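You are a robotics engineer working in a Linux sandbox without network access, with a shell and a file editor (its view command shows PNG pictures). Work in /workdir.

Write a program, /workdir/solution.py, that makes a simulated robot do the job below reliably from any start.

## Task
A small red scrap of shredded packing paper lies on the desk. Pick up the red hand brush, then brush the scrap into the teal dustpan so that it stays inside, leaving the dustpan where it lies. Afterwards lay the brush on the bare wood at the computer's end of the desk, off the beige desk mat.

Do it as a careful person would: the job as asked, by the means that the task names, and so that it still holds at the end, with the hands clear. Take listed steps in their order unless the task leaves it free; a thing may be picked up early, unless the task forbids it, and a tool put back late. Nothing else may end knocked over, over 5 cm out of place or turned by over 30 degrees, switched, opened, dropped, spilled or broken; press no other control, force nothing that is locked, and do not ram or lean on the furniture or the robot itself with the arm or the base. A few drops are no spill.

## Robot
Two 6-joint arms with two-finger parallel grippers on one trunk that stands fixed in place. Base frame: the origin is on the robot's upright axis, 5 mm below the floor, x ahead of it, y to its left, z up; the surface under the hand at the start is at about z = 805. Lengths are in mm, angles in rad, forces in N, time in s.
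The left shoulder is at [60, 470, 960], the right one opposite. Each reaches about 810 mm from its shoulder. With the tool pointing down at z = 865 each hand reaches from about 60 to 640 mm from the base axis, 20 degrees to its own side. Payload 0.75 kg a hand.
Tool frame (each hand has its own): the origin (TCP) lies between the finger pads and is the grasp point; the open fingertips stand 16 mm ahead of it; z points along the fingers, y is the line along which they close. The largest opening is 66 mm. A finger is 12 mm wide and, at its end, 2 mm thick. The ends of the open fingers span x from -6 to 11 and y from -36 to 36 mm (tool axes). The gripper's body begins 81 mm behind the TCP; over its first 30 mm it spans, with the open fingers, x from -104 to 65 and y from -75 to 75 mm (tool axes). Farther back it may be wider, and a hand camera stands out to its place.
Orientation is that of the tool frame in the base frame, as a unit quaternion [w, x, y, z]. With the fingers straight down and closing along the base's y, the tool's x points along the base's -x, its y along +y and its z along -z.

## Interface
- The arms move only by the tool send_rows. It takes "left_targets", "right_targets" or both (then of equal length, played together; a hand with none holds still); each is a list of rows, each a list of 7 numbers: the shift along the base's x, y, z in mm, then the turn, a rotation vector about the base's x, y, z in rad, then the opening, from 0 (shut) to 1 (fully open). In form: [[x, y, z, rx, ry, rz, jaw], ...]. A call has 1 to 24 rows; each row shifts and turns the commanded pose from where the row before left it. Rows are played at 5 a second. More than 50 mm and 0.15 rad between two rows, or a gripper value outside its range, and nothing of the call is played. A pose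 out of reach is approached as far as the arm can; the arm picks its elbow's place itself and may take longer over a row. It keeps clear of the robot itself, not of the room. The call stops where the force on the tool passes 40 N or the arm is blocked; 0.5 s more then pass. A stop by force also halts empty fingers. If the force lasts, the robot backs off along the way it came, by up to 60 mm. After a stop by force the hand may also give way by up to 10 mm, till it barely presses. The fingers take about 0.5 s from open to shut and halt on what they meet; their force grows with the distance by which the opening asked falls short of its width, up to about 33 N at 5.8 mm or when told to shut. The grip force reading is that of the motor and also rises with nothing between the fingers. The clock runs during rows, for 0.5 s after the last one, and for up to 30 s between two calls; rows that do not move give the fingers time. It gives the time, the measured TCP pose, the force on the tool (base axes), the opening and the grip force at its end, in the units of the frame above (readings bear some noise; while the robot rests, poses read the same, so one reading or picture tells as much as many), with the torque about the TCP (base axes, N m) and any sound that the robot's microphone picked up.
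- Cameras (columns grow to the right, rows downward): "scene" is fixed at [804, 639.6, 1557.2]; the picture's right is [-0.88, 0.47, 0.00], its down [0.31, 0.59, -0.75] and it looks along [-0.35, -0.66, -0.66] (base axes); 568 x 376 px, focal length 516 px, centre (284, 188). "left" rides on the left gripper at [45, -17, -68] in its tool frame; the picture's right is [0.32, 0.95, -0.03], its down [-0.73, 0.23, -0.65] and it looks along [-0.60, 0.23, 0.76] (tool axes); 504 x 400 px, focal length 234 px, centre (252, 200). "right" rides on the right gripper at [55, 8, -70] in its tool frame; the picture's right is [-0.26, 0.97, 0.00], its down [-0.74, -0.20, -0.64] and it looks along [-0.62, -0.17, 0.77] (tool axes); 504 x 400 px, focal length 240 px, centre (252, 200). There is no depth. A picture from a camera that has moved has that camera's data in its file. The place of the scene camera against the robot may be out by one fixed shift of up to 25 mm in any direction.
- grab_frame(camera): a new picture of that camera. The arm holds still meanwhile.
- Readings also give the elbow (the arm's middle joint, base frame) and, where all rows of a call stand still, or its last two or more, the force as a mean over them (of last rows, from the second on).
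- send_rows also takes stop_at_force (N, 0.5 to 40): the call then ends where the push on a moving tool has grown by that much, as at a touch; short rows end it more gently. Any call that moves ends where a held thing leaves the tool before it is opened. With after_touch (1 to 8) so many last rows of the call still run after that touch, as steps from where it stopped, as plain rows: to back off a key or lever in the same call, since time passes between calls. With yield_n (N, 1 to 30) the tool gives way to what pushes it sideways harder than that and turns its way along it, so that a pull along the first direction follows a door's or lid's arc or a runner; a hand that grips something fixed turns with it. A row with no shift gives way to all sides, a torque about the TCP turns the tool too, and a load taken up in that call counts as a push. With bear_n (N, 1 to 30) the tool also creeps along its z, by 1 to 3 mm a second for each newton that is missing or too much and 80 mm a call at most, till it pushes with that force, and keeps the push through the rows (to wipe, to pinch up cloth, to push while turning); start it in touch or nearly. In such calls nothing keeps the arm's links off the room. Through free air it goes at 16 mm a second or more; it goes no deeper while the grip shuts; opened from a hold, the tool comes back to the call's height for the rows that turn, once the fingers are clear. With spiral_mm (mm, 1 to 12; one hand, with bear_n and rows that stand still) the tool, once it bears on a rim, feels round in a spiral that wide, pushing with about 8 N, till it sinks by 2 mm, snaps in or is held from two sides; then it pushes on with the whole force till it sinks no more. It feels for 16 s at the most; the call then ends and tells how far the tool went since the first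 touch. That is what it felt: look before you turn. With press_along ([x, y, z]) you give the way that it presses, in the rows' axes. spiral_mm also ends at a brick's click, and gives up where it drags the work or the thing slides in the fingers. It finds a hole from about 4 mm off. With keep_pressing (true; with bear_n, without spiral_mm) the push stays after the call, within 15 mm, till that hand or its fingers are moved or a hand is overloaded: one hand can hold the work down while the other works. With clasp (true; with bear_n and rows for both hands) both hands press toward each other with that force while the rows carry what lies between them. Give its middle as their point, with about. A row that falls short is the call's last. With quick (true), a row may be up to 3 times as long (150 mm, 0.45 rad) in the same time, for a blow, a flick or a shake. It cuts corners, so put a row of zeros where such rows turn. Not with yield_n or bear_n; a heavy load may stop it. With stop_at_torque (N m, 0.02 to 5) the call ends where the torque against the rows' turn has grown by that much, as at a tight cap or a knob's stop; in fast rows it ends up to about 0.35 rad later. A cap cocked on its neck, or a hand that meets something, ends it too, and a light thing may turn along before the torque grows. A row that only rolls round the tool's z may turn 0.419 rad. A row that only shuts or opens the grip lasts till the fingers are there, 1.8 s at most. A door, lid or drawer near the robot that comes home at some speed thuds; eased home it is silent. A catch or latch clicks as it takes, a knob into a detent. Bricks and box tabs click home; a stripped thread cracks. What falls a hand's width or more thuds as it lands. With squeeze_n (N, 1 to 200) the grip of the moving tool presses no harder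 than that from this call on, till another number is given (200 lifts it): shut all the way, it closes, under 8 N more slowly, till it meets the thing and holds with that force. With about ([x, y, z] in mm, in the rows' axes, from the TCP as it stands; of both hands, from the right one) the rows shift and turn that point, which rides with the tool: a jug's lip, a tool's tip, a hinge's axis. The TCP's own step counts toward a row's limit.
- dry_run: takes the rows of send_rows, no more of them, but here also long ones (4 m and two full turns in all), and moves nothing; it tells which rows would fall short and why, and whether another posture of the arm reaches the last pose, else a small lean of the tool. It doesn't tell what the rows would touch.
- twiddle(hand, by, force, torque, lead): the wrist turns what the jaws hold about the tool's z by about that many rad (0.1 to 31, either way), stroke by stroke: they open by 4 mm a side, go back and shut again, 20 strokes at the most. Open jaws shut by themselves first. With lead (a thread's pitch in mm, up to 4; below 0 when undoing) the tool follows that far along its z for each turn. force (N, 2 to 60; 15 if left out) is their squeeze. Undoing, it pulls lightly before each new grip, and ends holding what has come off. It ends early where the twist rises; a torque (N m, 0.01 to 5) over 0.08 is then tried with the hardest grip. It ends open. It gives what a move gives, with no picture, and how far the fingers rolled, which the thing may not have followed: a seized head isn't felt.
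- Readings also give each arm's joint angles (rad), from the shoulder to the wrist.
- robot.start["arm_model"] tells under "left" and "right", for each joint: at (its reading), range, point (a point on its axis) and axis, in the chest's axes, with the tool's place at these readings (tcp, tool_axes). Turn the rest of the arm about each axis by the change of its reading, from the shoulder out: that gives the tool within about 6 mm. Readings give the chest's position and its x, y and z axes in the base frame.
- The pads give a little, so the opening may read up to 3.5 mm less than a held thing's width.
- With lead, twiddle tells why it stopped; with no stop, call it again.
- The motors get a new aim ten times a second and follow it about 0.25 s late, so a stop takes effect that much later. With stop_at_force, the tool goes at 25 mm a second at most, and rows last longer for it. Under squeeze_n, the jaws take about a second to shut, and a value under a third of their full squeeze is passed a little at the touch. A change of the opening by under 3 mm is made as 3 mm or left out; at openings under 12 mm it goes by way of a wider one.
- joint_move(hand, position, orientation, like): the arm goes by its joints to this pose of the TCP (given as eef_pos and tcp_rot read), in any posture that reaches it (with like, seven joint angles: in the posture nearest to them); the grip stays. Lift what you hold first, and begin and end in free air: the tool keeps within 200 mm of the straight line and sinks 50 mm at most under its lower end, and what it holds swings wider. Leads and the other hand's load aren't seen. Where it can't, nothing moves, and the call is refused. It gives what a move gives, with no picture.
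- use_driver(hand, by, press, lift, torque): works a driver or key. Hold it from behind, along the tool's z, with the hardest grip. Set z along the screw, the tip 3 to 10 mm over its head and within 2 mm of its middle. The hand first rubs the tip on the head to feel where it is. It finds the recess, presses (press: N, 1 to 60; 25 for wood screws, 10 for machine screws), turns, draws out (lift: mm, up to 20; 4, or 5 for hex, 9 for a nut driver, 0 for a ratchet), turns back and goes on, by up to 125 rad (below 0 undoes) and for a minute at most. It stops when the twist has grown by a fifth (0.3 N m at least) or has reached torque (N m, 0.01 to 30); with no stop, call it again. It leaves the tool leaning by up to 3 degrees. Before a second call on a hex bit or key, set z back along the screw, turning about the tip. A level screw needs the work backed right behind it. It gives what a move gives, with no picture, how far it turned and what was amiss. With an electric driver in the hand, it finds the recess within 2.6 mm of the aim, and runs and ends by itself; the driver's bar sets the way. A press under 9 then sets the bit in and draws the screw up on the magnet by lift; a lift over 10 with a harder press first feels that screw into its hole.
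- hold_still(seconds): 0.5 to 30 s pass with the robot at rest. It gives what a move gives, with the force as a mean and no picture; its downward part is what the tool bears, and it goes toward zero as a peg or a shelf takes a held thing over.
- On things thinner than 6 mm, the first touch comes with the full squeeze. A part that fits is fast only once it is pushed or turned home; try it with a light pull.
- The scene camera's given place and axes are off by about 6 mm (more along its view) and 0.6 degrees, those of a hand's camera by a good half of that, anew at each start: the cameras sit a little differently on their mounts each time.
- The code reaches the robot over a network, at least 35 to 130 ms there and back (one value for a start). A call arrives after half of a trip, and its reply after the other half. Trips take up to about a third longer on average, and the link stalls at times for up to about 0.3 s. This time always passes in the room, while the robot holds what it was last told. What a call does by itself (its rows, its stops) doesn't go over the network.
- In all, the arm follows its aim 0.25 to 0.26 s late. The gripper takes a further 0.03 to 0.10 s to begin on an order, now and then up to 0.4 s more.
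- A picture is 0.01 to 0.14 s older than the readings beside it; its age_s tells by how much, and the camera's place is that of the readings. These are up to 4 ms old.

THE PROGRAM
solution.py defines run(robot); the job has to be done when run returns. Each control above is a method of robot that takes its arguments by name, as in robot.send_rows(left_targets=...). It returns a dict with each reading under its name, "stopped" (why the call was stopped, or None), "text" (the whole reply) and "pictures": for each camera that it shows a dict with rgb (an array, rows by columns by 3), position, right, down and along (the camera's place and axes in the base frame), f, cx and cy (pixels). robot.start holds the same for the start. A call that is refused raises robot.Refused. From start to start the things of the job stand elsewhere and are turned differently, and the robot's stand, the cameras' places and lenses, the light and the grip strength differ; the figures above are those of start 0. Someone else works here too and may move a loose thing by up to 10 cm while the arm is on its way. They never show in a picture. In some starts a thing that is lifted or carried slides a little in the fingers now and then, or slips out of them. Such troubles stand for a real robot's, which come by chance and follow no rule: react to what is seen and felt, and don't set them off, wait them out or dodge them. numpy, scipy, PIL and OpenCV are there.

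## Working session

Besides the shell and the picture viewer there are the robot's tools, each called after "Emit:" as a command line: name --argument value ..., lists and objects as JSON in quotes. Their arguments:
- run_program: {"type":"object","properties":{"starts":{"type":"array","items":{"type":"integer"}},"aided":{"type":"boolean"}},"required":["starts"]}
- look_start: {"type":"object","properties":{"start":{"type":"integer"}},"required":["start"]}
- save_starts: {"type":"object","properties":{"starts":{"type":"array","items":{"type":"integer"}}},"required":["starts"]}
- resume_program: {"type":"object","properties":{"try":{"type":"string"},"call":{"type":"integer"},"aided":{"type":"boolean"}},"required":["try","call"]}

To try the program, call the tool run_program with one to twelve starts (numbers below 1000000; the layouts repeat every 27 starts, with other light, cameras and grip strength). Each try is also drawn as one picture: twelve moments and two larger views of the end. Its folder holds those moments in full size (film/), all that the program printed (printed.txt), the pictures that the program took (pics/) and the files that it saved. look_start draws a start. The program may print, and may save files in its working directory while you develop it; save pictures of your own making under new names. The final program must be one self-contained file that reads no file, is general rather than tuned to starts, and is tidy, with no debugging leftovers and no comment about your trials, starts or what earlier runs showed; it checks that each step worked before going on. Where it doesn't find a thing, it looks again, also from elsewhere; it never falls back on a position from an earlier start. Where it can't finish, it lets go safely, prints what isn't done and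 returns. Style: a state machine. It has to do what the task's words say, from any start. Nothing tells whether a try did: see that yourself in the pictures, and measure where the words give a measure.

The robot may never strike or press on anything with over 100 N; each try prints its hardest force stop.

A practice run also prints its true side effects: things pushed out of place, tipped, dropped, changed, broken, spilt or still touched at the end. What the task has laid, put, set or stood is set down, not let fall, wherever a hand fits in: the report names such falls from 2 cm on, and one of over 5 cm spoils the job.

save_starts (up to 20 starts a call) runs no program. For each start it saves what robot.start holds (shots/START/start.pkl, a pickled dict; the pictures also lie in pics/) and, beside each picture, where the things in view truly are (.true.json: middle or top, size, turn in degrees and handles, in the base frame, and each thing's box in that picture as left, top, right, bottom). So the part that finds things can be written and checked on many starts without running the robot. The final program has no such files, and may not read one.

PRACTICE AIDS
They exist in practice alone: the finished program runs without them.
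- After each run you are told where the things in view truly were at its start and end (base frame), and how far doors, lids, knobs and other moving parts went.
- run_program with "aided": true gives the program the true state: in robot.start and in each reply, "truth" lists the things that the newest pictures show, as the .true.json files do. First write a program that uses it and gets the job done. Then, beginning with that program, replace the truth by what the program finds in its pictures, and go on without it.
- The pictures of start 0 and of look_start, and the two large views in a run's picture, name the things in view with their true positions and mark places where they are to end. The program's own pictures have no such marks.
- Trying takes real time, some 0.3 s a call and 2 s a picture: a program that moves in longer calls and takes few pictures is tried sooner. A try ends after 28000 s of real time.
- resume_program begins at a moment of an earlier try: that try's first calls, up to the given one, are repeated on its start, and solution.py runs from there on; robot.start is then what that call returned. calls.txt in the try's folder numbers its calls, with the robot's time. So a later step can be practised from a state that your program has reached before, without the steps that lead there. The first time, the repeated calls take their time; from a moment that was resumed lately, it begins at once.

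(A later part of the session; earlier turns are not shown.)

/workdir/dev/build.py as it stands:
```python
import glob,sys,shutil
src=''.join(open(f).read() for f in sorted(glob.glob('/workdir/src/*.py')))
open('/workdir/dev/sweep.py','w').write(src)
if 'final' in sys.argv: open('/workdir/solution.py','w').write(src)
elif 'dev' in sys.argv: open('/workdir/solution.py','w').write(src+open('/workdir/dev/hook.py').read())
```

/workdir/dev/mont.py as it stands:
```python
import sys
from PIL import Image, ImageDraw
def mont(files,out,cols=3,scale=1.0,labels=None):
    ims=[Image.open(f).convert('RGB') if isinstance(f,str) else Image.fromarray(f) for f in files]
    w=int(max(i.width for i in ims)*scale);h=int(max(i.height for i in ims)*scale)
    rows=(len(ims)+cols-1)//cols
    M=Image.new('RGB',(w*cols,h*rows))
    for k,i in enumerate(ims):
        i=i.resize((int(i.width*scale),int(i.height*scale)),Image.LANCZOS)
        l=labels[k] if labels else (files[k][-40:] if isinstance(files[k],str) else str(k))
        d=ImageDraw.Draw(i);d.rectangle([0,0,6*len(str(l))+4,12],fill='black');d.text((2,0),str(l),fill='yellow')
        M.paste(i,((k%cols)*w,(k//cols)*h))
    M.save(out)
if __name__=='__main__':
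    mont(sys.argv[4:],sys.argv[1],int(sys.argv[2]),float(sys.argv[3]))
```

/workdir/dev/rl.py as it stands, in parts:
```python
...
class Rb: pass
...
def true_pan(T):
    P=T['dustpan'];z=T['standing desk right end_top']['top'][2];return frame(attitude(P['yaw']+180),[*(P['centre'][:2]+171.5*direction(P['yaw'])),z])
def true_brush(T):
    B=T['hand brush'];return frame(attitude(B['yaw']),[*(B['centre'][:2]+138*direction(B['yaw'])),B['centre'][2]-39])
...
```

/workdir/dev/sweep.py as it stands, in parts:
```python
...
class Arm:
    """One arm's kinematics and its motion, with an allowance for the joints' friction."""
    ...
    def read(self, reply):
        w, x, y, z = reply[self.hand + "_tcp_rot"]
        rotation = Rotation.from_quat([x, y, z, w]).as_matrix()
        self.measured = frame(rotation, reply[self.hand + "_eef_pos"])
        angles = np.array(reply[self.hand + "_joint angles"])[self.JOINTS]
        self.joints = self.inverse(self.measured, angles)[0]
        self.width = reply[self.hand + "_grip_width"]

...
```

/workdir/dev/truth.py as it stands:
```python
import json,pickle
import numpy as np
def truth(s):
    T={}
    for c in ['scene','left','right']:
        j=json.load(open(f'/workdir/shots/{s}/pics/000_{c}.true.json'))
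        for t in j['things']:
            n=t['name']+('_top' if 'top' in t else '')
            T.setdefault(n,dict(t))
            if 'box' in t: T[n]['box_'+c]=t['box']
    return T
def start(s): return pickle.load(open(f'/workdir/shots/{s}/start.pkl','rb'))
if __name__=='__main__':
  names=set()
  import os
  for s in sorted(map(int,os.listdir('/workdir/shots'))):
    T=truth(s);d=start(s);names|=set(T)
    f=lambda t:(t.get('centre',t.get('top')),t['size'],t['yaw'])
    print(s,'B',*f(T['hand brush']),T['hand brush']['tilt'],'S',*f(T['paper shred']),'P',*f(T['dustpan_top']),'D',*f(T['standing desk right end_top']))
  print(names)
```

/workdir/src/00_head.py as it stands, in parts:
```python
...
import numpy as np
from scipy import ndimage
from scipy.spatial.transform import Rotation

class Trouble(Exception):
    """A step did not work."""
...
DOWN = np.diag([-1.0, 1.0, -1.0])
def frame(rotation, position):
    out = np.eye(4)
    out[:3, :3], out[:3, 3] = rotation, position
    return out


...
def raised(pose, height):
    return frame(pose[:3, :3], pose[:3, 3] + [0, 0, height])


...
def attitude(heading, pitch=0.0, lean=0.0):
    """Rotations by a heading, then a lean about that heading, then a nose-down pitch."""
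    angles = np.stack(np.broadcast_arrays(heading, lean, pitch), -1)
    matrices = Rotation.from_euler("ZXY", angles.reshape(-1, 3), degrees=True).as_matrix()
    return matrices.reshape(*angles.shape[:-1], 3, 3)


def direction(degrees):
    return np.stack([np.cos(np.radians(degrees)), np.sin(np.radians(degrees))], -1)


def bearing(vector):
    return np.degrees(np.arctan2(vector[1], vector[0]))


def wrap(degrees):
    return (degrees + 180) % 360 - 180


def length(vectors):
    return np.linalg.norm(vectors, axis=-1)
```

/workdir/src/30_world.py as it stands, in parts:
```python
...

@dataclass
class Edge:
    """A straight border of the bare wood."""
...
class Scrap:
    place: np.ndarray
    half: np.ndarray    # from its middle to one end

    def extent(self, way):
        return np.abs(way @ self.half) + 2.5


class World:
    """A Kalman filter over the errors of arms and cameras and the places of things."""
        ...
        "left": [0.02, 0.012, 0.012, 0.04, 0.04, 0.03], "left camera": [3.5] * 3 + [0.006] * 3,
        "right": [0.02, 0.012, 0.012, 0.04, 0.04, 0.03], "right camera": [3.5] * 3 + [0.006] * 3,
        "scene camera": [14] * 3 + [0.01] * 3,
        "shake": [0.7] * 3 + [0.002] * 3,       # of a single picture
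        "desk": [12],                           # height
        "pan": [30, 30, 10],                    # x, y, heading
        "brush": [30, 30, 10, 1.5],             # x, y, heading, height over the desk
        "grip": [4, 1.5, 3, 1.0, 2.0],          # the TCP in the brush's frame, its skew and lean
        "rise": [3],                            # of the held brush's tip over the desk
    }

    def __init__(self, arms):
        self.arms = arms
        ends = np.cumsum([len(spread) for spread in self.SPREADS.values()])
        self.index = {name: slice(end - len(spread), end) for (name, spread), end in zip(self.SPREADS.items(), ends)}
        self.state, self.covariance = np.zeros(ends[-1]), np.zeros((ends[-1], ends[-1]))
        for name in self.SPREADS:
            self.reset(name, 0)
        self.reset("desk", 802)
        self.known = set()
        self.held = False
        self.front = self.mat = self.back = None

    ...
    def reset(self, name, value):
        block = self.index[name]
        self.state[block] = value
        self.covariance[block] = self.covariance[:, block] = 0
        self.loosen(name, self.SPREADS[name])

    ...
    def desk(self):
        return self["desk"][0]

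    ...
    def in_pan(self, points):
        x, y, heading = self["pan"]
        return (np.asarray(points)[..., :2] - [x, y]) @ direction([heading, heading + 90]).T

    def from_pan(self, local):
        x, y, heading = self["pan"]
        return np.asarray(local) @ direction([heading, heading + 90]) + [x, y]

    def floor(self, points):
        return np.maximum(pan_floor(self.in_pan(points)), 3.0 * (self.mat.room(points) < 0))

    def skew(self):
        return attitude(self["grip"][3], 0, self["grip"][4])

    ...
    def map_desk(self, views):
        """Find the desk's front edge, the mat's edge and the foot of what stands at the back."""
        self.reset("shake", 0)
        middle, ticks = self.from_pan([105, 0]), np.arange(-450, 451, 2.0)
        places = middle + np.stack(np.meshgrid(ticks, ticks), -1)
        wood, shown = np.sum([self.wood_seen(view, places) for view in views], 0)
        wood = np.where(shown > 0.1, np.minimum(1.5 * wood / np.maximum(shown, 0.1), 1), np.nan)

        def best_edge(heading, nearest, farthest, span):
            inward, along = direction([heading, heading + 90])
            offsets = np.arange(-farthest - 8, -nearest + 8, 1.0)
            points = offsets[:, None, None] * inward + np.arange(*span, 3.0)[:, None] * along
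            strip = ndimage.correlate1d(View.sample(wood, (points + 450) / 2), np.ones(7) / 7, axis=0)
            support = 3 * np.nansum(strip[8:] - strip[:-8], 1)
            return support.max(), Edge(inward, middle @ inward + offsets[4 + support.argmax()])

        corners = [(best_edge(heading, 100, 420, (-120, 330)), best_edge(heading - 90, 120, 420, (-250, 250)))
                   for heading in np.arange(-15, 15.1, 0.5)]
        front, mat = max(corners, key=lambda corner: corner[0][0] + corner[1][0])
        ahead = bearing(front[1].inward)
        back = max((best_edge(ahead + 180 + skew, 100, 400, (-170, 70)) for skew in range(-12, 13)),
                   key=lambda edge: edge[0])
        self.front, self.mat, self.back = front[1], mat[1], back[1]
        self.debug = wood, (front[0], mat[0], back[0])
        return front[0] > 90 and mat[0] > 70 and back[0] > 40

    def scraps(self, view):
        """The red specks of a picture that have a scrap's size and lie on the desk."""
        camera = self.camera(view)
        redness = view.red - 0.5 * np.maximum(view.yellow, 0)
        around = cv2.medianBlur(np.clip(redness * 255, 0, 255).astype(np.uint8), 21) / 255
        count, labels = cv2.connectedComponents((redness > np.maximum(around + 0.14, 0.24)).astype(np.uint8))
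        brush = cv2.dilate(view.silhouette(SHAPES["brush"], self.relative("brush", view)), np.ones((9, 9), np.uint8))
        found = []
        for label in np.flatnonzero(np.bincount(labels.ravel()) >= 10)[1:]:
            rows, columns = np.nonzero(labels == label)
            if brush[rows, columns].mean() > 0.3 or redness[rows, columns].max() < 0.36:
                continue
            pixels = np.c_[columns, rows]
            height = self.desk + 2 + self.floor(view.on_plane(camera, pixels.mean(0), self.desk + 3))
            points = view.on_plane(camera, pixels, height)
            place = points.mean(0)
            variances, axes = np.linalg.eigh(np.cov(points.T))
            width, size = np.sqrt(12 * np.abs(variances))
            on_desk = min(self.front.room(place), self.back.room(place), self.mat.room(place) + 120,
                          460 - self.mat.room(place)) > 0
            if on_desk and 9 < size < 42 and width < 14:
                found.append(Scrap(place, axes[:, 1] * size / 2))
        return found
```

View /workdir/start0/pics/000_scene.png

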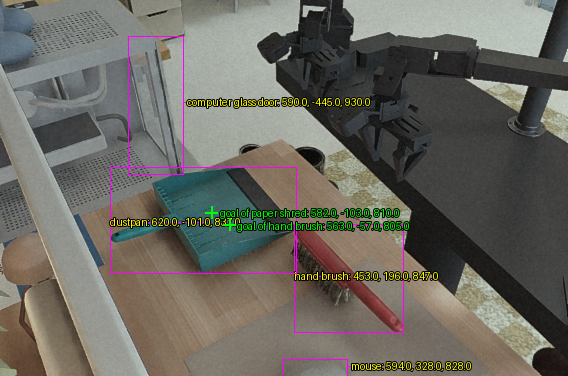

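```bash
cd /workdir && python dev/lay.py && python dev/truth.py | head -30 | cut -c1-330
```

```text
0 B [453.0, 196.0, 847.0] [284.0, 36.0, 78.0] -85.0 0 S [324.0, 40.0, 807.0] [25.0, 5.0, 3.0] 122.0 P [582.0, -103.0, 810.0] [143.0, 202.0] -177.0 D [563.0, -57.0, 805.0] [340.0, 440.0] -85.0
1 B [414.0, 236.0, 844.0] [284.0, 36.0, 78.0] -84.0 0 S [320.0, -16.0, 804.0] [26.0, 5.0, 3.0] -54.0 P [525.0, -73.0, 807.0] [143.0, 202.0] 174.0 D [530.0, -14.0, 802.0] [340.0, 440.0] -84.0
2 B [471.0, 200.0, 837.0] [284.0, 36.0, 78.0] -90.0 0 S [333.0, -1.0, 796.0] [25.0, 5.0, 3.0] 36.0 P [574.0, -95.0, 800.0] [143.0, 202.0] -1.0 D [559.0, -61.0, 795.0] [340.0, 440.0] -90.0
3 B [458.0, 174.0, 845.0] [284.0, 36.0, 78.0] -91.0 0 S [339.0, -84.0, 804.0] [25.0, 5.0, 3.0] -8.0 P [609.0, -170.0, 808.0] [143.0, 202.0] -5.0 D [543.0, -88.0, 803.0] [340.0, 440.0] -91.0
4 B [455.0, 198.0, 840.0] [284.0, 36.0, 78.0] -88.0 0 S [384.0, -47.0, 800.0] [23.0, 5.0, 3.0] 165.0 P [560.0, -106.0, 803.0] [143.0, 202.0] -166.0 D [552.0, -60.0, 798.0] [340.0, 440.0] -88.0
5 B [386.0, 140.0, 849.0] [284.0, 36.0, 78.0] -88.0 0 S [275.0, 32.0, 809.0] [25.0, 5.0, 3.0] 80.0 P [497.0, -163.0, 812.0] [143.0, 202.0] 179.0 D [484.0, -118.0, 807.0] [340.0, 440.0] -88.0
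6 B [412.0, 121.0, 843.0] [284.0, 36.0, 78.0] -93.0 0 S [281.0, -44.0, 802.0] [25.0, 5.0, 3.0] 121.0 P [496.0, -185.0, 806.0] [143.0, 202.0] -179.0 D [487.0, -145.0, 801.0] [340.0, 440.0] -93.0
7 B [415.0, 287.0, 835.0] [284.0, 36.0, 78.0] -83.0 0 S [344.0, 23.0, 795.0] [23.0, 5.0, 3.0] 141.0 P [565.0, 2.0, 799.0] [143.0, 202.0] -171.0 D [534.0, 38.0, 793.0] [340.0, 440.0] -83.0
8 B [465.0, 195.0, 848.0] [284.0, 36.0, 78.0] -87.0 0 S [413.0, -109.0, 807.0] [23.0, 5.0, 3.0] -151.0 P [602.0, -123.0, 811.0] [143.0, 202.0] 173.0 D [566.0, -61.0, 806.0] [340.0, 440.0] -87.0
9 B [435.0, 225.0, 847.0] [284.0, 36.0, 78.0] -89.0 0 S [338.0, -97.0, 807.0] [24.0, 5.0, 3.0] 121.0 P [541.0, -85.0, 810.0] [143.0, 202.0] -171.0 D [527.0, -35.0, 805.0] [340.0, 440.0] -89.0
10 B [460.0, 175.0, 841.0] [284.0, 36.0, 78.0] -86.0 0 S [427.0, 36.0, 801.0] [24.0, 5.0, 3.0] -113.0 P [589.0, -111.0, 805.0] [143.0, 202.0] 177.0 D [569.0, -79.0, 800.0] [340.0, 440.0] -86.0
11 B [450.0, 162.0, 840.0] [284.0, 36.0, 78.0] -95.0 0 S [380.0, -189.0, 800.0] [24.0, 5.0, 3.0] 37.0 P [532.0, -151.0, 804.0] [143.0, 202.0] 95.0 D [517.0, -106.0, 798.0] [340.0, 440.0] -95.0
12 B [467.0, 182.0, 835.0] [284.0, 36.0, 78.0] -92.0 0 S [362.0, -53.0, 795.0] [26.0, 5.0, 3.0] -23.0 P [561.0, -115.0, 798.0] [143.0, 202.0] 100.0 D [548.0, -82.0, 793.0] [340.0, 440.0] -92.0
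13 B [449.0, 126.0, 832.0] [284.0, 36.0, 78.0] -95.0 0 S [325.0, -43.0, 792.0] [24.0, 5.0, 3.0] -66.0 P [543.0, -228.0, 795.0] [143.0, 202.0] -10.0 D [517.0, -142.0, 790.0] [340.0, 440.0] -95.0
14 B [438.0, 182.0, 833.0] [284.0, 36.0, 78.0] -91.0 0 S [334.0, -159.0, 793.0] [25.0, 5.0, 3.0] -13.0 P [566.0, -127.0, 797.0] [143.0, 202.0] 160.0 D [522.0, -80.0, 792.0] [340.0, 440.0] -91.0
15 B [417.0, 192.0, 839.0] [284.0, 36.0, 78.0] -83.0 0 S [354.0, -172.0, 799.0] [25.0, 5.0, 3.0] -19.0 P [522.0, -122.0, 803.0] [143.0, 202.0] -173.0 D [536.0, -57.0, 798.0] [340.0, 440.0] -83.0
16 B [416.0, 133.0, 847.0] [284.0, 36.0, 78.0] -93.0 0 S [329.0, 21.0, 807.0] [23.0, 5.0, 3.0] 57.0 P [541.0, -218.0, 811.0] [143.0, 202.0] 0.0 D [493.0, -132.0, 806.0] [340.0, 440.0] -93.0
17 B [466.0, 203.0, 845.0] [284.0, 36.0, 78.0] -92.0 0 S [391.0, 21.0, 804.0] [23.0, 5.0, 3.0] -96.0 P [564.0, -108.0, 808.0] [143.0, 202.0] 166.0 D [545.0, -61.0, 803.0] [340.0, 440.0] -92.0
18 B [392.0, 261.0, 832.0] [284.0, 36.0, 78.0] -85.0 0 S [377.0, -82.0, 792.0] [25.0, 5.0, 3.0] -127.0 P [533.0, -37.0, 795.0] [143.0, 202.0] -161.0 D [504.0, 9.0, 790.0] [340.0, 440.0] -85.0
19 B [418.0, 144.0, 839.0] [284.0, 36.0, 78.0] -95.0 0 S [282.0, -150.0, 799.0] [25.0, 5.0, 3.0] -43.0 P [494.0, -204.0, 802.0] [143.0, 202.0] -2.0 D [485.0, -123.0, 797.0] [340.0, 440.0] -95.0
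20 B [463.0, 200.0, 842.0] [284.0, 36.0, 78.0] -89.0 0 S [349.0, -14.0, 801.0] [23.0, 5.0, 3.0] 175.0 P [534.0, -111.0, 805.0] [143.0, 202.0] 180.0 D [560.0, -58.0, 800.0] [340.0, 440.0] -89.0
21 B [448.0, 173.0, 841.0] [284.0, 36.0, 78.0] -88.0 0 S [324.0, -22.0, 801.0] [25.0, 5.0, 3.0] -139.0 P [533.0, -164.0, 805.0] [143.0, 202.0] 169.0 D [548.0, -84.0, 799.0] [340.0, 440.0] -88.0
22 B [434.0, 158.0, 836.0] [284.0, 36.0, 78.0] -91.0 0 S [335.0, -135.0, 796.0] [26.0, 5.0, 3.0] -175.0 P [498.0, -128.0, 799.0] [143.0, 202.0] 102.0 D [518.0, -105.0, 794.0] [340.0, 440.0] -91.0
23 B [442.0, 166.0, 840.0] [284.0, 36.0, 78.0] -93.0 0 S [322.0, 22.0, 799.0] [23.0, 5.0, 3.0] 75.0 P [546.0, -173.0, 803.0] [143.0, 202.0] -21.0 D [520.0, -98.0, 798.0] [340.0, 440.0] -93.0
24 B [450.0, 258.0, 838.0] [284.0, 36.0, 78.0] -88.0 0 S [407.0, 94.0, 797.0] [24.0, 5.0, 3.0] -122.0 P [575.0, -52.0, 801.0] [143.0, 202.0] -2.0 D [550.0, 2.0, 796.0] [340.0, 440.0] -88.0
25 B [417.0, 163.0, 847.0] [284.0, 36.0, 78.0] -90.0 0 S [323.0, -169.0, 807.0] [25.0, 5.0, 3.0] -1.0 P [587.0, -173.0, 810.0] [143.0, 202.0] 0.0 D [506.0, -98.0, 805.0] [340.0, 440.0] -90.0
26 B [411.0, 207.0, 847.0] [284.0, 36.0, 78.0] -90.0 0 S [318.0, -135.0, 806.0] [24.0, 5.0, 3.0] -120.0 P [480.0, -123.0, 810.0] [143.0, 202.0] 178.0 D [501.0, -53.0, 805.0] [340.0, 440.0] -90.0
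27 B [453.0, 196.0, 847.0] [284.0, 36.0, 78.0] -85.0 0 S [324.0, 40.0, 807.0] [25.0, 5.0, 3.0] 122.0 P [582.0, -103.0, 810.0] [143.0, 202.0] -177.0 D [563.0, -57.0, 805.0] [340.0, 440.0] -85.0
28 B [414.0, 236.0, 844.0] [284.0, 36.0, 78.0] -84.0 0 S [320.0, -16.0, 804.0] [26.0, 5.0, 3.0] -54.0 P [525.0, -73.0, 807.0] [143.0, 202.0] 174.0 D [530.0, -14.0, 802.0] [340.0, 440.0] -84.0
29 B [471.0, 200.0, 837.0] [284.0, 36.0, 78.0] -90.0 0 S [333.0, -1.0, 796.0] [25.0, 5.0, 3.0] 36.0 P [574.0, -95.0, 800.0] [143.0, 202.0] -1.0 D [559.0, -61.0, 795.0] [340.0, 440.0] -90.0Traceback (most recent call last):
  File "/workdir/dev/truth.py", line 19, in <module>
    print(s,'B',*f(T['hand brush']),T['hand brush']['tilt'],'S',*f(T['paper shred']),'P',*f(T['dustpan_top']),'D',*f(T['standing desk right end_top']))
                                                                   ~^^^^^^^^^^^^^^^
KeyError: 'paper shred'
```

View /workdir/dev/m.png

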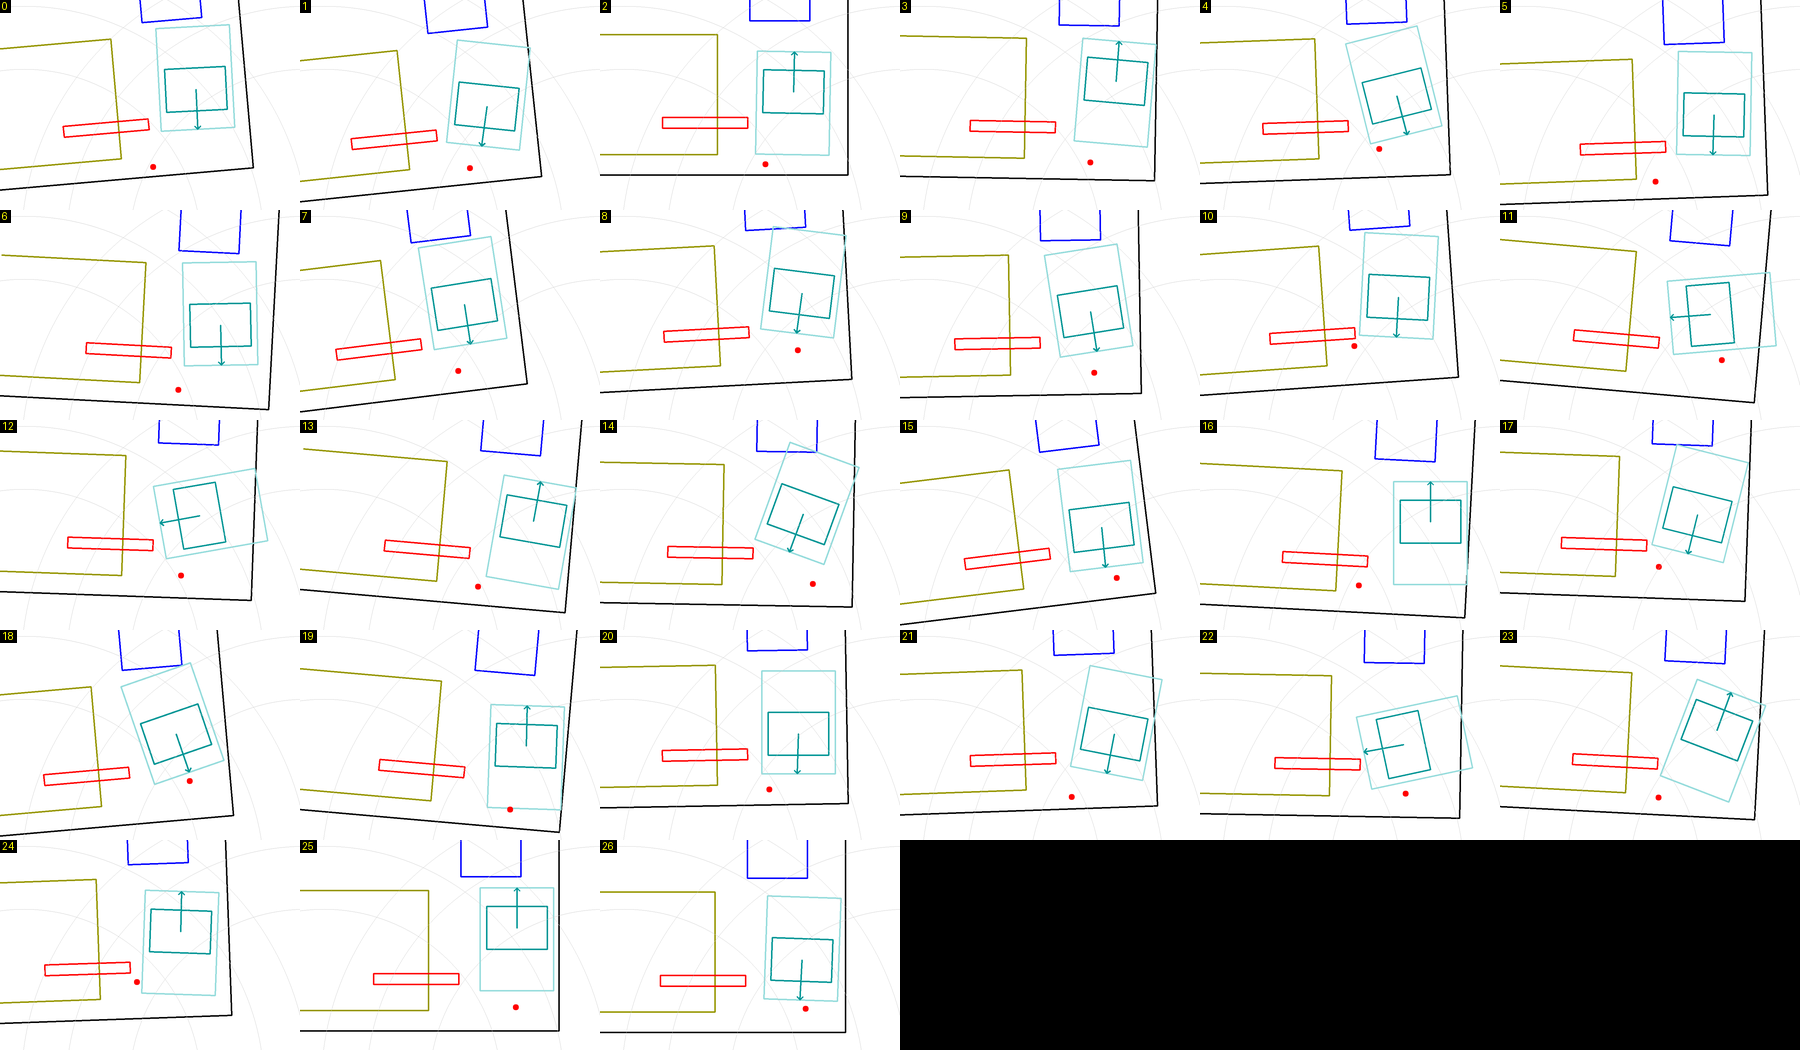

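```bash
cd /workdir/dev && cat > e9.py <<'E'
from truth import *
import glob
np.set_printoptions(precision=0,suppress=True,linewidth=200)
seen={}
def add(T,tag):
    D=T['standing desk right end_top'];a=np.radians(D['yaw']+90);R=np.array([[np.cos(a),-np.sin(a)],[np.sin(a),np.cos(a)]])
    for n,t in T.items():
        c=np.array(t.get('centre',t.get('top')),float)-D['top'];c[:2]=R.T@c[:2]
        seen.setdefault(n,[]).append(np.r_[c,(list(t['size'])+[0])[:3],(t['yaw']-D['yaw']-90+180)%360-180])
for s in range(40): add(truth(s),s)
for n,v in seen.items():
    v=np.array(v);print(n,len(v),v.min(0),v.max(0))
E
python e9.py; ls ../runs/011_start25/pics | head -50; ls ../runs/021_start25
```

```text
000_left.json
000_left.png
000_right.json
000_right.png
000_scene.json
000_scene.png
002_left.json
002_left.png
004_right.json
004_right.png
007_right.json
007_right.png
009_right.json
009_right.png
011_right.json
011_right.png
014_right.json
014_right.png
016_right.json
016_right.png
017_scene.json
017_scene.png
019_left.json
019_left.png
021_left.json
021_left.png
024_left.json
024_left.png
026_left.json
026_left.png
030_left.json
030_left.png
033_left.json
033_left.png
035_left.json
035_left.png
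calls.txt
film
film.png
log.pkl
pics
printed.txt
solution.pyTraceback (most recent call last):
  File "/workdir/dev/e9.py", line 10, in <module>
    for s in range(40): add(truth(s),s)
                        ~~~^^^^^^^^^^^^
  File "/workdir/dev/e9.py", line 9, in add
    seen.setdefault(n,[]).append(np.r_[c,(list(t['size'])+[0])[:3],(t['yaw']-D['yaw']-90+180)%360-180])
                                               ~^^^^^^^^
KeyError: 'size'
```

```bash
cd /workdir/dev && sed -i "s/list(t\['size'\])/list(t.get('size',[0,0,0]))/; s/(t\['yaw'\]-D/(t.get('yaw',0)-D/" e9.py && python e9.py; cd ../runs/011_start25/pics; python /workdir/dev/mont.py /workdir/dev/m.png 3 1 000_scene.png 007_right.png 009_right.png 011_right.png 014_right.png 019_left.png 021_left.png 024_left.png 033_left.png
```

```text
hand brush 40 [-92. 259.  41. 284.  36.  78. -90.] [-87. 262.  42. 284.  36.  78. -90.]
paper shred 39 [-230.  -95.    1.   23.    5.    3. -174.] [-129.  157.    2.   26.    5.    3.  174.]
dustpan_top 40 [ -27.  -83.    5.  143.  202.    0. -180.] [ 81. -23.   6. 143. 202.   0. 179.]
standing desk right end_top 40 [  0.   0.   0. 340. 440.   0. -90.] [  0.   0.   0. 340. 440.   0. -90.]
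desk down button 19 [-268.  -76.  -63.    0.    0.    0.   -6.] [-266.  -72.  -63.    0.    0.    0.    5.]
desk up button 18 [-268.  -47.  -63.    0.    0.    0.   -6.] [-267.  -43.  -63.    0.    0.    0.    3.]
desk sitting height button 23 [-268. -105.  -63.    0.    0.    0.   -6.] [-266. -101.  -63.    0.    0.    0.    5.]
desk standing height button 24 [-268. -134.  -63.    0.    0.    0.   -7.] [-266. -129.  -63.    0.    0.    0.    3.]
dustpan 40 [ -23.  -88.   31.  343.  245.   64. -180.] [ 81. -33.  32. 343. 245.  64. 179.]
mouse 30 [  58.  381.   23.   93.  119.   40. -102.] [  65.  382.   23.   93.  119.   40. -102.]
computer glass door 36 [  -8. -390.  125.    0.    0.    0.   -7.] [  -2. -388.  126.    0.    0.    0.    5.]
desk keyboard second control key 6 [ 51. 527.  29.   0.   0.   0.  -7.] [ 56. 529.  30.   0.   0.   0.   3.]
desk keyboard menu key 5 [ 49. 551.  29.   0.   0.   0.  -6.] [ 55. 552.  30.   0.   0.   0.   3.]
desk keyboard second shift key 4 [ 72. 542.  29.   0.   0.   0.  -6.] [ 74. 543.  30.   0.   0.   0.   3.]
mouse scroll wheel 8 [ 86. 368.  30.   0.   0.   0.  -5.] [ 92. 369.  30.   0.   0.   0.   5.]
mini radio tuning dial 3 [300. 194. 211.   0.   0.   0.  -6.] [301. 196. 211.   0.   0.   0.  -2.]
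desk keyboard function key 3 [ 49. 575.  29.   0.   0.   0.  -6.] [ 53. 576.  30.   0.   0.   0.   3.]
monitor power button 1 [288. 300. 211.   0.   0.   0.  -5.] [288. 300. 211.   0.   0.   0.  -5.]
desk keyboard enter key 4 [ 90. 538.  29.   0.   0.   0.  -6.] [ 93. 539.  29.   0.   0.   0.   3.]
spare keyboard 1 [281. 350.  90. 301. 111.  32. -90.] [281. 350.  90. 301. 111.  32. -90.]
desk keyboard backslash key 4 [109. 531.  29.   0.   0.   0.  -6.] [112. 533.  30.   0.   0.   0.   3.]
computer 1 [ 226. -410.  110.  285.  450.  420.  -90.] [ 226. -410.  110.  285.  450.  420.  -90.]
desk keyboard quote key 1 [ 91. 569.  29.   0.   0.   0.  -2.] [ 91. 569.  29.   0.   0.   0.  -2.]
desk keyboard backspace key 1 [130. 537.  30.   0.   0.   0.  -2.] [130. 537.  30.   0.   0.   0.  -2.]
desk keyboard close-bracket key 1 [110. 555.  30.   0.   0.   0.  -2.] [110. 555.  30.   0.   0.   0.  -2.]
```

View /workdir/dev/m.png

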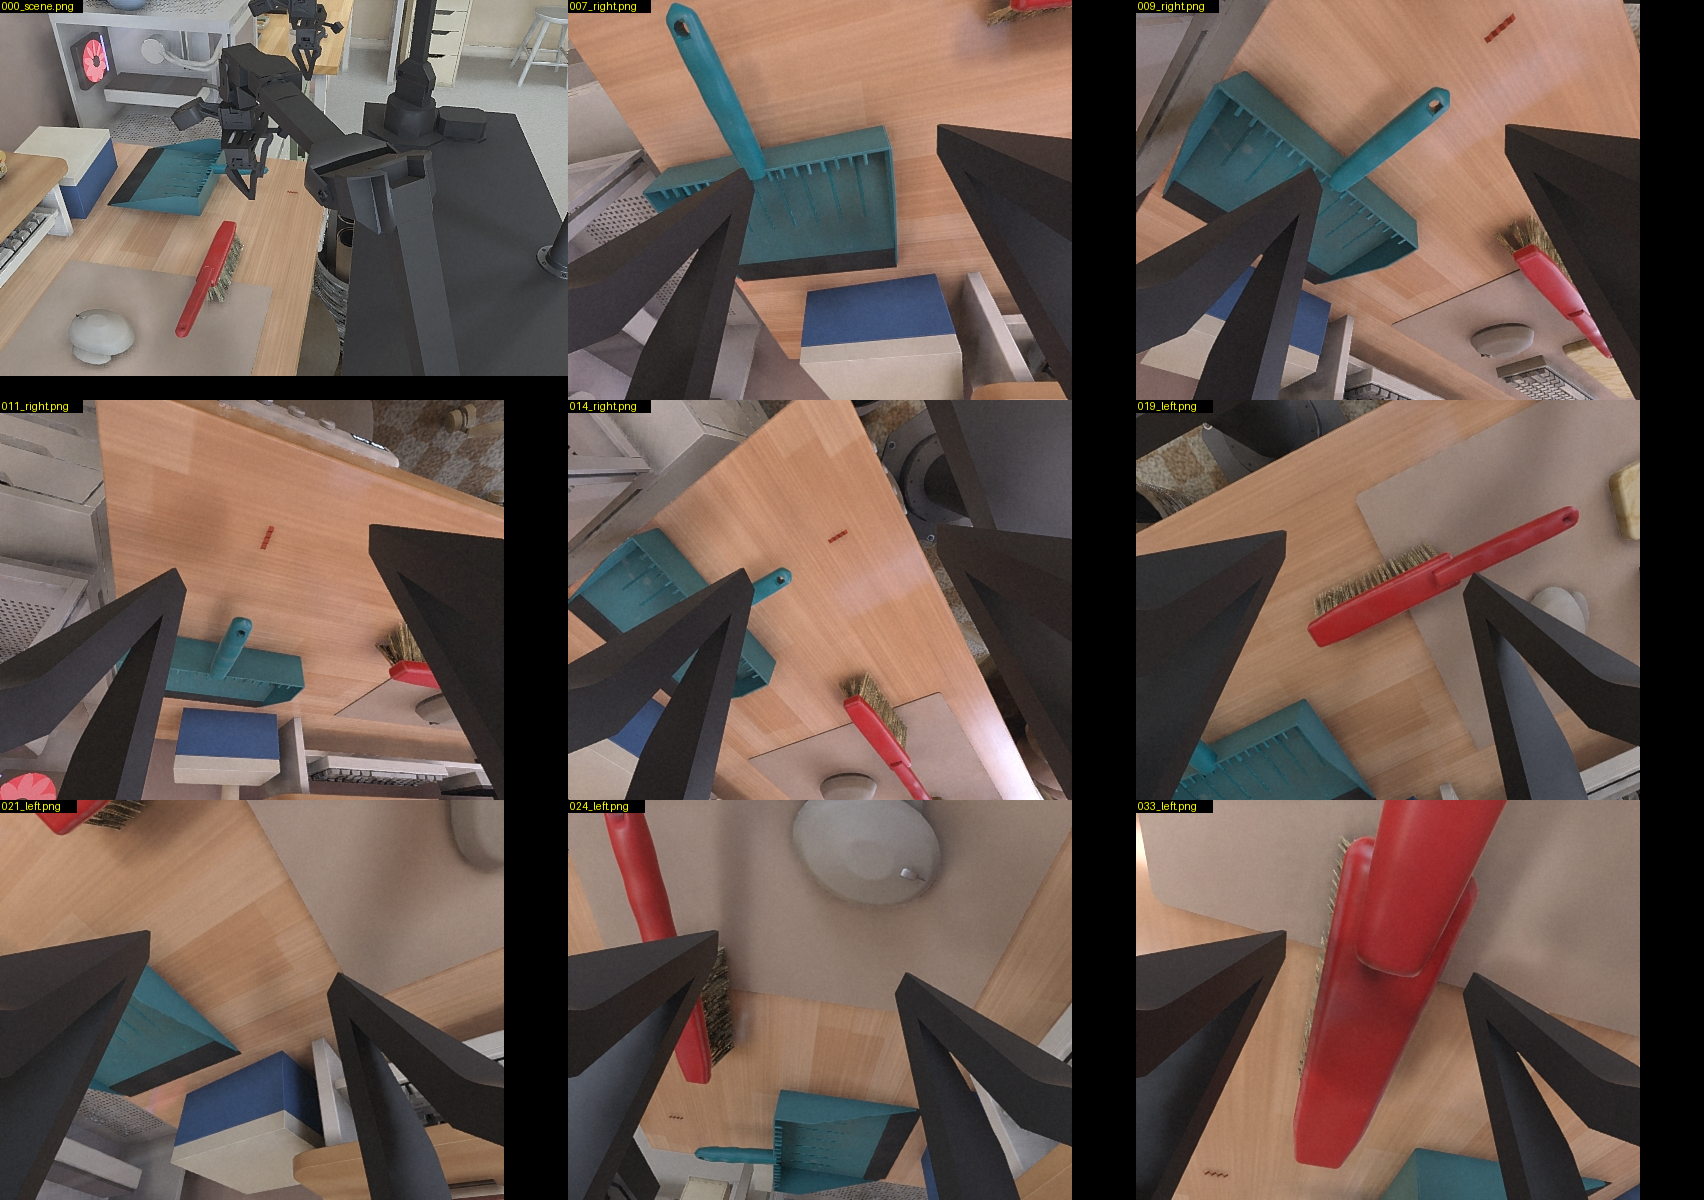

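```bash
cd /workdir && python - <<'E'
import re
p='src/30_world.py';s=open(p).read()
s=s.replace('''        self.debug = wood, (front[0], mat[0], back[0])
''','''        foot = np.linalg.solve([self.mat.inward, self.back.inward], [self.mat.offset + 200, self.back.offset])
        self.shelf = Edge(-self.front.inward, -foot @ self.front.inward + self.OVERHANG)
        self.end = Edge(-self.mat.inward, -self.mat.offset - self.WOOD_WIDTH)
''')
s=s.replace("self.front = self.mat = self.back = None","self.front = self.mat = self.back = self.shelf = self.end = None")
s=s.replace('''        "rise": [3],                            # of the held brush's tip over the desk
    }
''','''        "rise": [3],                            # of the held brush's tip over the desk
    }
    WOOD_WIDTH = 435    # from the mat to the end of the desk
    OVERHANG = 35       # of the shelf, over the foot of what stands at the back
''')
s=s.replace("""self.mat.room(place) + 120,
                          460 - self.mat.room(place)) > 0""","""self.mat.room(place) + 120,
                          self.end.room(place) + 20) > 0""")
s=s.replace('''@dataclass
class Edge:''','''def pan_room(local, height):
    """How far points are from the dustpan's walls and handle. Height above them counts double."""
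    depth, across = local[..., 0], np.abs(local[..., 1])
    room = np.inf
    for first, last, inner, outer, top in ((0, 215, 119, 123, np.clip(0.29 * depth + 1, 2, 48)),
                                           (196, 215, 0, 123, 48), (206, 342, 0, 12, 62)):
        beside = np.hypot(depth - np.clip(depth, first, last), across - np.clip(across, inner, outer))
        room = np.minimum(room, np.maximum(beside, 2 * (height - top)))
    return room


@dataclass
class Edge:''')
open(p,'w').write(s)
p='src/00_head.py';s=open(p).read()
s=s.replace("from scipy import ndimage\n","from scipy import ndimage, sparse\n")
open(p,'w').write(s)
E
cat > src/40_plan.py <<'E'

# ---------------------------------------------------------------- plans

# A stance of the held brush is (x, y, heading, pitch, lean), with x and y those of its tip.
# A style of stroke is (bearing from the heading, pitch, lean, how far the scrap is to lie
# ahead of the tip, run-up, follow-through, risk).
STYLES = np.array(
    [(side * angle, pitch, -side * 20, ahead, 26, 0, angle_risk + pitch_risk)
     for side in (1, -1)
     for angle, angle_risk in ((55, 1.5), (66, 0.8), (77, 0.3), (88, 0), (100, 0), (112, 0.2), (125, 0.8))
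     for pitch, ahead, pitch_risk in ((4, -36, 0), (8, -27, 0.1), (5, -17, 0.6), (14, -21, 0.4), (20, -17, 0.9))]
    + [(angle, 12, 0, 0, 16, -8, 0.9 + abs(angle) / 50) for angle in (-15, 0, 15)]
    + [(180 + angle, 22, 0, -12, 32, 0, 1.2 + abs(angle) / 100) for angle in (-30, -15, 0, 15, 30)])

BRISTLES = np.array([(x, y, 0) for x in (0, -8, -16, -24, -33, -43, -54, -66, -79, -93, -107, -121, -135, -150)
                     for y in (-13, 13)], float)
STOCK = np.array([(x, side * y, z) for x, y, z in ((2, 13, 45), (2, 13, 60), (-20, 16, 45), (-45, 17, 45), (-75, 17, 45))
                  for side in (-1, 1)], float)
GRIPPER = np.array([(x, y, z) for x, z in ((65, -81), (-104, -111)) for y in (-75, 75)], float)
TILTS = np.arange(-10, 61, 10.0)


def hazard(room):
    """What little room costs, counted in strokes."""
    return 4 * np.exp(-np.maximum(room, -8) / 4) + np.maximum(-8 - room, 0)


def between(start, end, step):
    """Points from one to another, at most a step apart in each coordinate."""
    return np.linspace(start, end, int(np.max(np.abs(np.subtract(end, start)) / step)) + 2)


@dataclass
class Stroke:
    scrap: np.ndarray
    target: np.ndarray
    style: int
    start: np.ndarray
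    end: np.ndarray


class Planner:
    """Finds strokes that lead the scrap into the dustpan, and ways for the brush between them."""

    REACH = 578     # from shoulder to wrist; a straighter arm reads its friction as a collision
    DEPTH = 105     # to which the scrap is swept into the dustpan

    def __init__(self, world):
        self.world = world
        self.failures = []

    def placed(self, place, angles, points):
        """Points of the brush at stances, with their heights over the desk."""
        tip = np.concatenate([place, self.world.floor(place)[..., None]], -1)
        return tip[..., None, :] + points @ np.swapaxes(attitude(*np.moveaxis(angles, -1, 0)), -1, -2)

    def hand_risks(self, place, angles):
        """The risk to the hand at stances, for each tilt that it can take about the hinge."""
        world = self.world
        tcp = self.placed(place, angles, world["grip"][None, :3])
        axes = attitude(angles[..., :1], -TILTS, angles[..., 2:]) @ DOWN
        corners = GRIPPER @ np.swapaxes(axes, -1, -2)
        wrist = tcp + [0, 0, world.desk] - Arm.WRIST * axes[..., 2] - world.arms["left"].shoulder
        rooms = (self.REACH - length(wrist), (length(wrist[..., :2]) - 170) / 2,
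                 tcp[..., 2] + corners[..., 2].min(-1) - 40,
                 world.shelf.room(tcp) + (corners[..., :2] @ world.shelf.inward).min(-1))
        return sum(map(hazard, rooms)) + ((TILTS - 20) / 80) ** 2

    def hand(self, stance):
        """The pose of the left tool that gives the brush a stance."""
        risks = self.hand_risks(stance[:2], stance[2:])
        tilt = np.average(TILTS, weights=np.exp((risks.min() - risks) / 0.05))
        rotation = attitude(*stance[2:]) @ self.world.skew().T @ attitude(0, -stance[3] - tilt) @ DOWN
        return raised(frame(rotation, self.placed(stance[:2], stance[2:], self.world["grip"][None, :3])[0]), self.world.desk)

    def risk(self, place, angles):
        """The risk of stances: to strike something, to leave the desk or to be out of reach."""
        world = self.world
        body = self.placed(place, angles, np.vstack([BRISTLES, STOCK]))
        depth, across = np.moveaxis(world.in_pan(place), -1, 0)
        # The bristles bend only sideways, so end on they would catch the lip and shove the dustpan.
        lip = np.maximum(np.maximum(np.abs(depth) - 8, np.abs(across) - 130),
                         np.abs(wrap(angles[..., 0] - world["pan"][2])) - 42)
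        rooms = (pan_room(world.in_pan(body), body[..., 2]).min(-1) - 4, world.back.room(body).min(-1), lip,
                 world.front.room(place) - 14, world.end.room(place) - 14)
        return sum(map(hazard, rooms)) + self.hand_risks(place, angles).min(-1)

    def scrap_risk(self, start, ends):
        """The risk of straight ways for the scrap."""
        world = self.world
        points = np.linspace(start, ends, 60)[2:]
        local = world.in_pan(points)
        rooms = (pan_room(local, 0) - 10, world.front.room(points) - 22, world.end.room(points) - 22,
                 world.mat.room(points) - 15, world.back.room(points) - 12)
        crossing = ((local[0, :, 0] < 10) & (local[-1, :, 0] > 10) & (np.abs(local[-1, :, 1]) < 122))
        slant = wrap(bearing((ends - start).T) - world["pan"][2])
        return sum(map(hazard, rooms)).max(0) + crossing * (slant / 60) ** 2

    def strokes(self, scrap, targets):
        """The best stroke to each target, with its cost."""
        distance, course = length(targets - scrap.place), bearing((targets - scrap.place).T)
        headings = wrap(course[:, None] - STYLES[:, 0])
        target, style = np.nonzero((headings > -115) & (headings < 30))
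        _, pitch, lean, ahead, run_up, through, cost = STYLES[style].T
        heading, way = headings[target, style], direction(course[target])
        angles = np.c_[heading, pitch, lean]
        touch = scrap.place - ahead[:, None] * direction(heading)
        starts = touch - way * (run_up + scrap.extent(way))[:, None]
        ends = touch + way * (distance[target] + through)[:, None]
        places = np.linspace(starts, ends, 14)
        bristles = self.placed(places, angles, BRISTLES[6::4] * [1, 0, 0])
        propped = (self.world.floor(bristles) > bristles[..., 2]).any(-1).mean(0)
        cost = cost * (0.6 + distance[target] / 250) + self.risk(places, angles).max(0) + 4 * propped
        for failure in self.failures:
            if length(failure.scrap - scrap.place) < 30:
                unlike = length((angles - failure.start[2:]) / [20, 10, 20]) + np.abs(STYLES[failure.style, 0] - STYLES[style, 0]) / 40
                cost += 1.5 * np.exp(-unlike)
        for k in np.unique(target):
            best = np.where(target == k, cost, np.inf).argmin()
            yield k, 1 + distance[k] / 400 + cost[best], Stroke(
                scrap.place, targets[k], style[best], np.r_[starts[best], angles[best]], np.r_[ends[best], angles[best]])

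    def route(self, scrap):
        """The cheapest chain of strokes that ends in the dustpan, with its cost."""
        local = np.array([(depth, side * across) for depth in (-75, -48, -30, -16, 30, 65, 88, self.DEPTH, 180, 255, 300, 380)
                          for across in (15, 45, 70, 92, 146, 160, 178) for side in (-1, 1)], float)
        nodes = self.world.from_pan(local)
        goals = (local[:, 0] > 80) & (local[:, 0] <= self.DEPTH) & (np.abs(local[:, 1]) < 80)
        shallow = goals * ((self.DEPTH - local[:, 0]) / 40 + (local[:, 1] / 130) ** 2)
        unsettled = np.ones(len(nodes), bool)
        queue = [(0, -1, -1, [])]
        while queue:
            cost, node, _, chain = heapq.heappop(queue)
            if chain:
                if goals[node]:
                    return cost, chain
                if not unsettled[node]:
                    continue
                unsettled[node] = False
                scrap = Scrap(nodes[node], np.zeros(2), 8)
            costs = cost + shallow + self.scrap_risk(scrap.place, nodes)
            distance = length(nodes - scrap.place)
            useful = unsettled & (distance > 20) & (distance < 300)
            useful = np.flatnonzero(useful & (costs < costs.min(where=useful, initial=np.inf) + 12))
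            for k, more, stroke in self.strokes(scrap, nodes[useful]) if len(useful) else ():
                heapq.heappush(queue, (costs[useful[k]] + more, useful[k], node, chain + [stroke]))
        raise Trouble("no stroke leads into the dustpan")
E
python - <<'E'
p='/workdir/src/30_world.py';s=open(p).read()
s=s.replace('''    half: np.ndarray    # from its middle to one end
''','''    half: np.ndarray    # from its middle to one end
    rim: float = 2.5
''').replace("np.abs(way @ self.half) + 2.5","np.abs(way @ self.half) + self.rim")
open(p,'w').write(s)
E
cat > dev/tw.py <<'E'
"worlds from truth, and plan drawings"
from rl import *
from truth import truth,start
def world(s):
    T=truth(s);r=Rb();r.start=start(s);arms={h:Arm(r,h) for h in('left','right')};w=World(arms)
    D=T['standing desk right end_top'];a=D['yaw']+90;o=np.array(D['top'][:2]);ex,ey=direction([a,a+90])
    w.reset('desk',D['top'][2]);P=true_pan(T);w.reset('pan',[*P[:2,3],bearing(P[:,0])]);B=true_brush(T);w.reset('brush',[*B[:2,3],bearing(B[:,0]),2])
    w.front=Edge(ex,o@ex-262);w.mat=Edge(-ey,-o@ey-220);w.back=Edge(-ex,-o@ex-250);w.shelf=Edge(-ex,-o@ex-215);w.end=Edge(ey,o@ey-215)
    w.reset('grip',[-253,0,64,0,0]);S=T['paper shred']
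    return w,Scrap(np.array(S['centre'][:2]),12*direction(S['yaw']))
F=lambda p:(int(400-p[1]),int(850-p[0]))
def sketch(w):
    im=np.full((750,800,3),255,np.uint8)
    for e in(w.front,w.mat,w.back,w.end):
        c=e.inward*e.offset;t=e.inward[::-1]*[1,-1]*2000;cv2.line(im,F(c-t),F(c+t),(0,0,0),1)
    for l in([[0,122],[205,122],[205,-122],[0,-122]],[[205,12],[342,12],[342,-12],[205,-12]]): cv2.polylines(im,[np.array([F(p) for p in w.from_pan(l)])],False,(0,150,150),3)
    cv2.polylines(im,[np.array([F(p) for p in w.from_pan([[0,122],[0,-122]])])],False,(0,150,150),1)
    return im
def stance(im,c,col): cv2.line(im,F(c[:2]),F(c[:2]-150*direction(c[2])),col,2);cv2.line(im,F(c[:2]),F(c[:2]-253*direction(c[2])),col,1)
E
cat > dev/e10.py <<'E'
from tw import *
import time
ims=[];ss=list(map(int,sys.argv[1:])) or list(range(27))
for s in ss:
    w,S=world(s);p=Planner(w);t=time.time();c,ch=p.route(S);im=sketch(w)
    print(s,'%.1f %.1fs'%(c,time.time()-t),w.in_pan(S.place).round(),*['| phi%d h%d p%d a%d -> %s'%(STYLES[k.style,0],k.start[2],k.start[3],STYLES[k.style,3],w.in_pan(k.target).round()) for k in ch])
    for k in ch: stance(im,k.start,(0,180,0));stance(im,k.end,(0,0,255));cv2.arrowedLine(im,F(k.scrap),F(k.target),(255,0,0),2)
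    ims.append(im)
mont(ims,'/workdir/dev/m.png',min(7,len(ss)),.35 if len(ss)>8 else .6,ss)
E
python dev/build.py && cd dev && python e10.py
```

```text
0 5.0 7.5s [-117.  156.] | phi0 h-68 p12 a0 -> [-48. -45.] | phi88 h-73 p4 a-36 -> [105. -15.]
1 3.6 8.0s [-77.  36.] | phi0 h-76 p12 a0 -> [-48. -45.] | phi88 h-82 p4 a-36 -> [105. -15.]
2 11.5 8.4s [376. -89.] | phi88 h-39 p4 a-36 -> [ 300. -178.] | phi88 h-89 p8 a-27 -> [ 180. -178.] | phi0 h-5 p12 a0 -> [ -48. -160.] | phi-77 h-26 p20 a-17 -> [-16. -15.] | phi-88 h-66 p14 a-21 -> [105.  45.]
3 43.7 3.3s [410. -62.] | phi88 h-56 p4 a-36 -> [ 255. -178.] | phi0 h-11 p12 a0 -> [ -16. -146.] | phi-55 h-53 p20 a-17 -> [30. 45.] | phi-112 h-49 p8 a-27 -> [88. 70.]
4 4.3 6.9s [-23.  99.] | phi0 h-72 p12 a0 -> [-16. -15.] | phi88 h-74 p4 a-36 -> [105. -15.]
5 4.5 7.6s [-92. 191.] | phi0 h-78 p12 a0 -> [-48. -15.] | phi88 h-89 p4 a-36 -> [105. -15.]
6 4.2 7.5s [-79. 144.] | phi0 h-67 p12 a0 -> [-16. -15.] | phi88 h-87 p4 a-36 -> [105. -15.]
7 3.5 7.4s [-82.  55.] | phi-66 h-9 p4 a-36 -> [-75. -15.] | phi88 h-79 p4 a-36 -> [105. -15.]
8 2.6 7.4s [-55.  -9.] | phi66 h-75 p4 a-36 -> [105. -15.]
9 3.1 6.9s [-68.  20.] | phi77 h-88 p8 a-27 -> [105. -45.]
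10 4.3 8.4s [-36. 138.] | phi0 h-86 p12 a0 -> [-16. -45.] | phi88 h-77 p4 a-36 -> [105. -15.]
11 7.3 7.9s [ 158. -154.] | phi180 h-83 p22 a-12 -> [ -48. -160.] | phi88 h-76 p8 a-27 -> [-75.  92.] | phi-88 h-20 p4 a-36 -> [105.  15.]
12 5.3 8.7s [  38. -186.] | phi88 h8 p4 a-36 -> [ -75. -178.] | phi88 h-78 p4 a-36 -> [-75.  70.] | phi-77 h-19 p8 a-27 -> [105.  15.]
13 13.9 4.8s [ 381. -144.] | phi88 h-82 p4 a-36 -> [ 255. -178.] | phi0 h-13 p12 a0 -> [ -30. -160.] | phi-66 h-42 p20 a-17 -> [-16. -70.] | phi-100 h-62 p20 a-17 -> [ 88. -15.]
14 2.1 6.9s [ -74. -110.] | phi88 h-80 p8 a-27 -> [105. -15.]
15 1.5 0.9s [-40. -28.] | phi88 h-75 p4 a-36 -> [105. -15.]
16 14.1 4.5s [ 346. -239.] | phi0 h-12 p12 a0 -> [  65. -178.] | phi0 h-18 p12 a0 -> [ -30. -146.] | phi-66 h-34 p20 a-17 -> [-16. -70.] | phi-77 h-67 p20 a-17 -> [105.  15.]
17 3.6 8.9s [-66.  83.] | phi-88 h-19 p4 a-36 -> [-75. -70.] | phi77 h-74 p4 a-36 -> [105. -15.]
18 2.4 6.1s [-28.   8.] | phi100 h-90 p14 a-21 -> [105. -15.]
19 14.3 7.3s [347. -47.] | phi77 h-52 p5 a-17 -> [300. -70.] | phi66 h0 p4 a-36 -> [ 255. -178.] | phi66 h-68 p4 a-36 -> [ -16. -178.] | phi0 h-75 p12 a0 -> [-48. -70.] | phi-77 h-75 p20 a-17 -> [105.  15.]
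20 3.9 7.4s [-52.  98.] | phi0 h-72 p12 a0 -> [-16. -15.] | phi88 h-88 p4 a-36 -> [105. -15.]
21 4.3 7.7s [-98.  99.] | phi0 h-71 p12 a0 -> [-16. -45.] | phi88 h-85 p4 a-36 -> [105. -15.]
22 7.2 8.1s [ 107. -160.] | phi180 h-83 p22 a-12 -> [ -48. -146.] | phi88 h-76 p8 a-27 -> [-48.  92.] | phi-88 h-16 p8 a-27 -> [105.  15.]
23 19.1 4.8s [ 413. -102.] | phi88 h-83 p4 a-36 -> [ 255. -178.] | phi0 h-27 p12 a0 -> [ -16. -146.] | phi-55 h-48 p20 a-17 -> [-30. -45.] | phi-77 h-59 p20 a-17 -> [-16. -15.] | phi-100 h-64 p14 a-21 -> [65. 45.] | phi-88 h-80 p8 a-27 -> [105.  70.]
24 10.6 6.3s [ 306. -140.] | phi88 h-53 p4 a-36 -> [ 255. -178.] | phi0 h-5 p12 a0 -> [ -30. -160.] | phi-77 h-15 p20 a-17 -> [-30. -45.] | phi-88 h-70 p20 a-17 -> [105.  15.]
25 52.5 2.7s [398.  -4.] | phi88 h-37 p5 a-17 -> [ 255. -178.] | phi0 h-6 p12 a0 -> [ -16. -146.] | phi-55 h-48 p20 a-17 -> [30. 45.] | phi-100 h-61 p8 a-27 -> [105.  70.]
26 1.5 1.1s [-28. -17.] | phi88 h-89 p4 a-36 -> [105. -15.]
```

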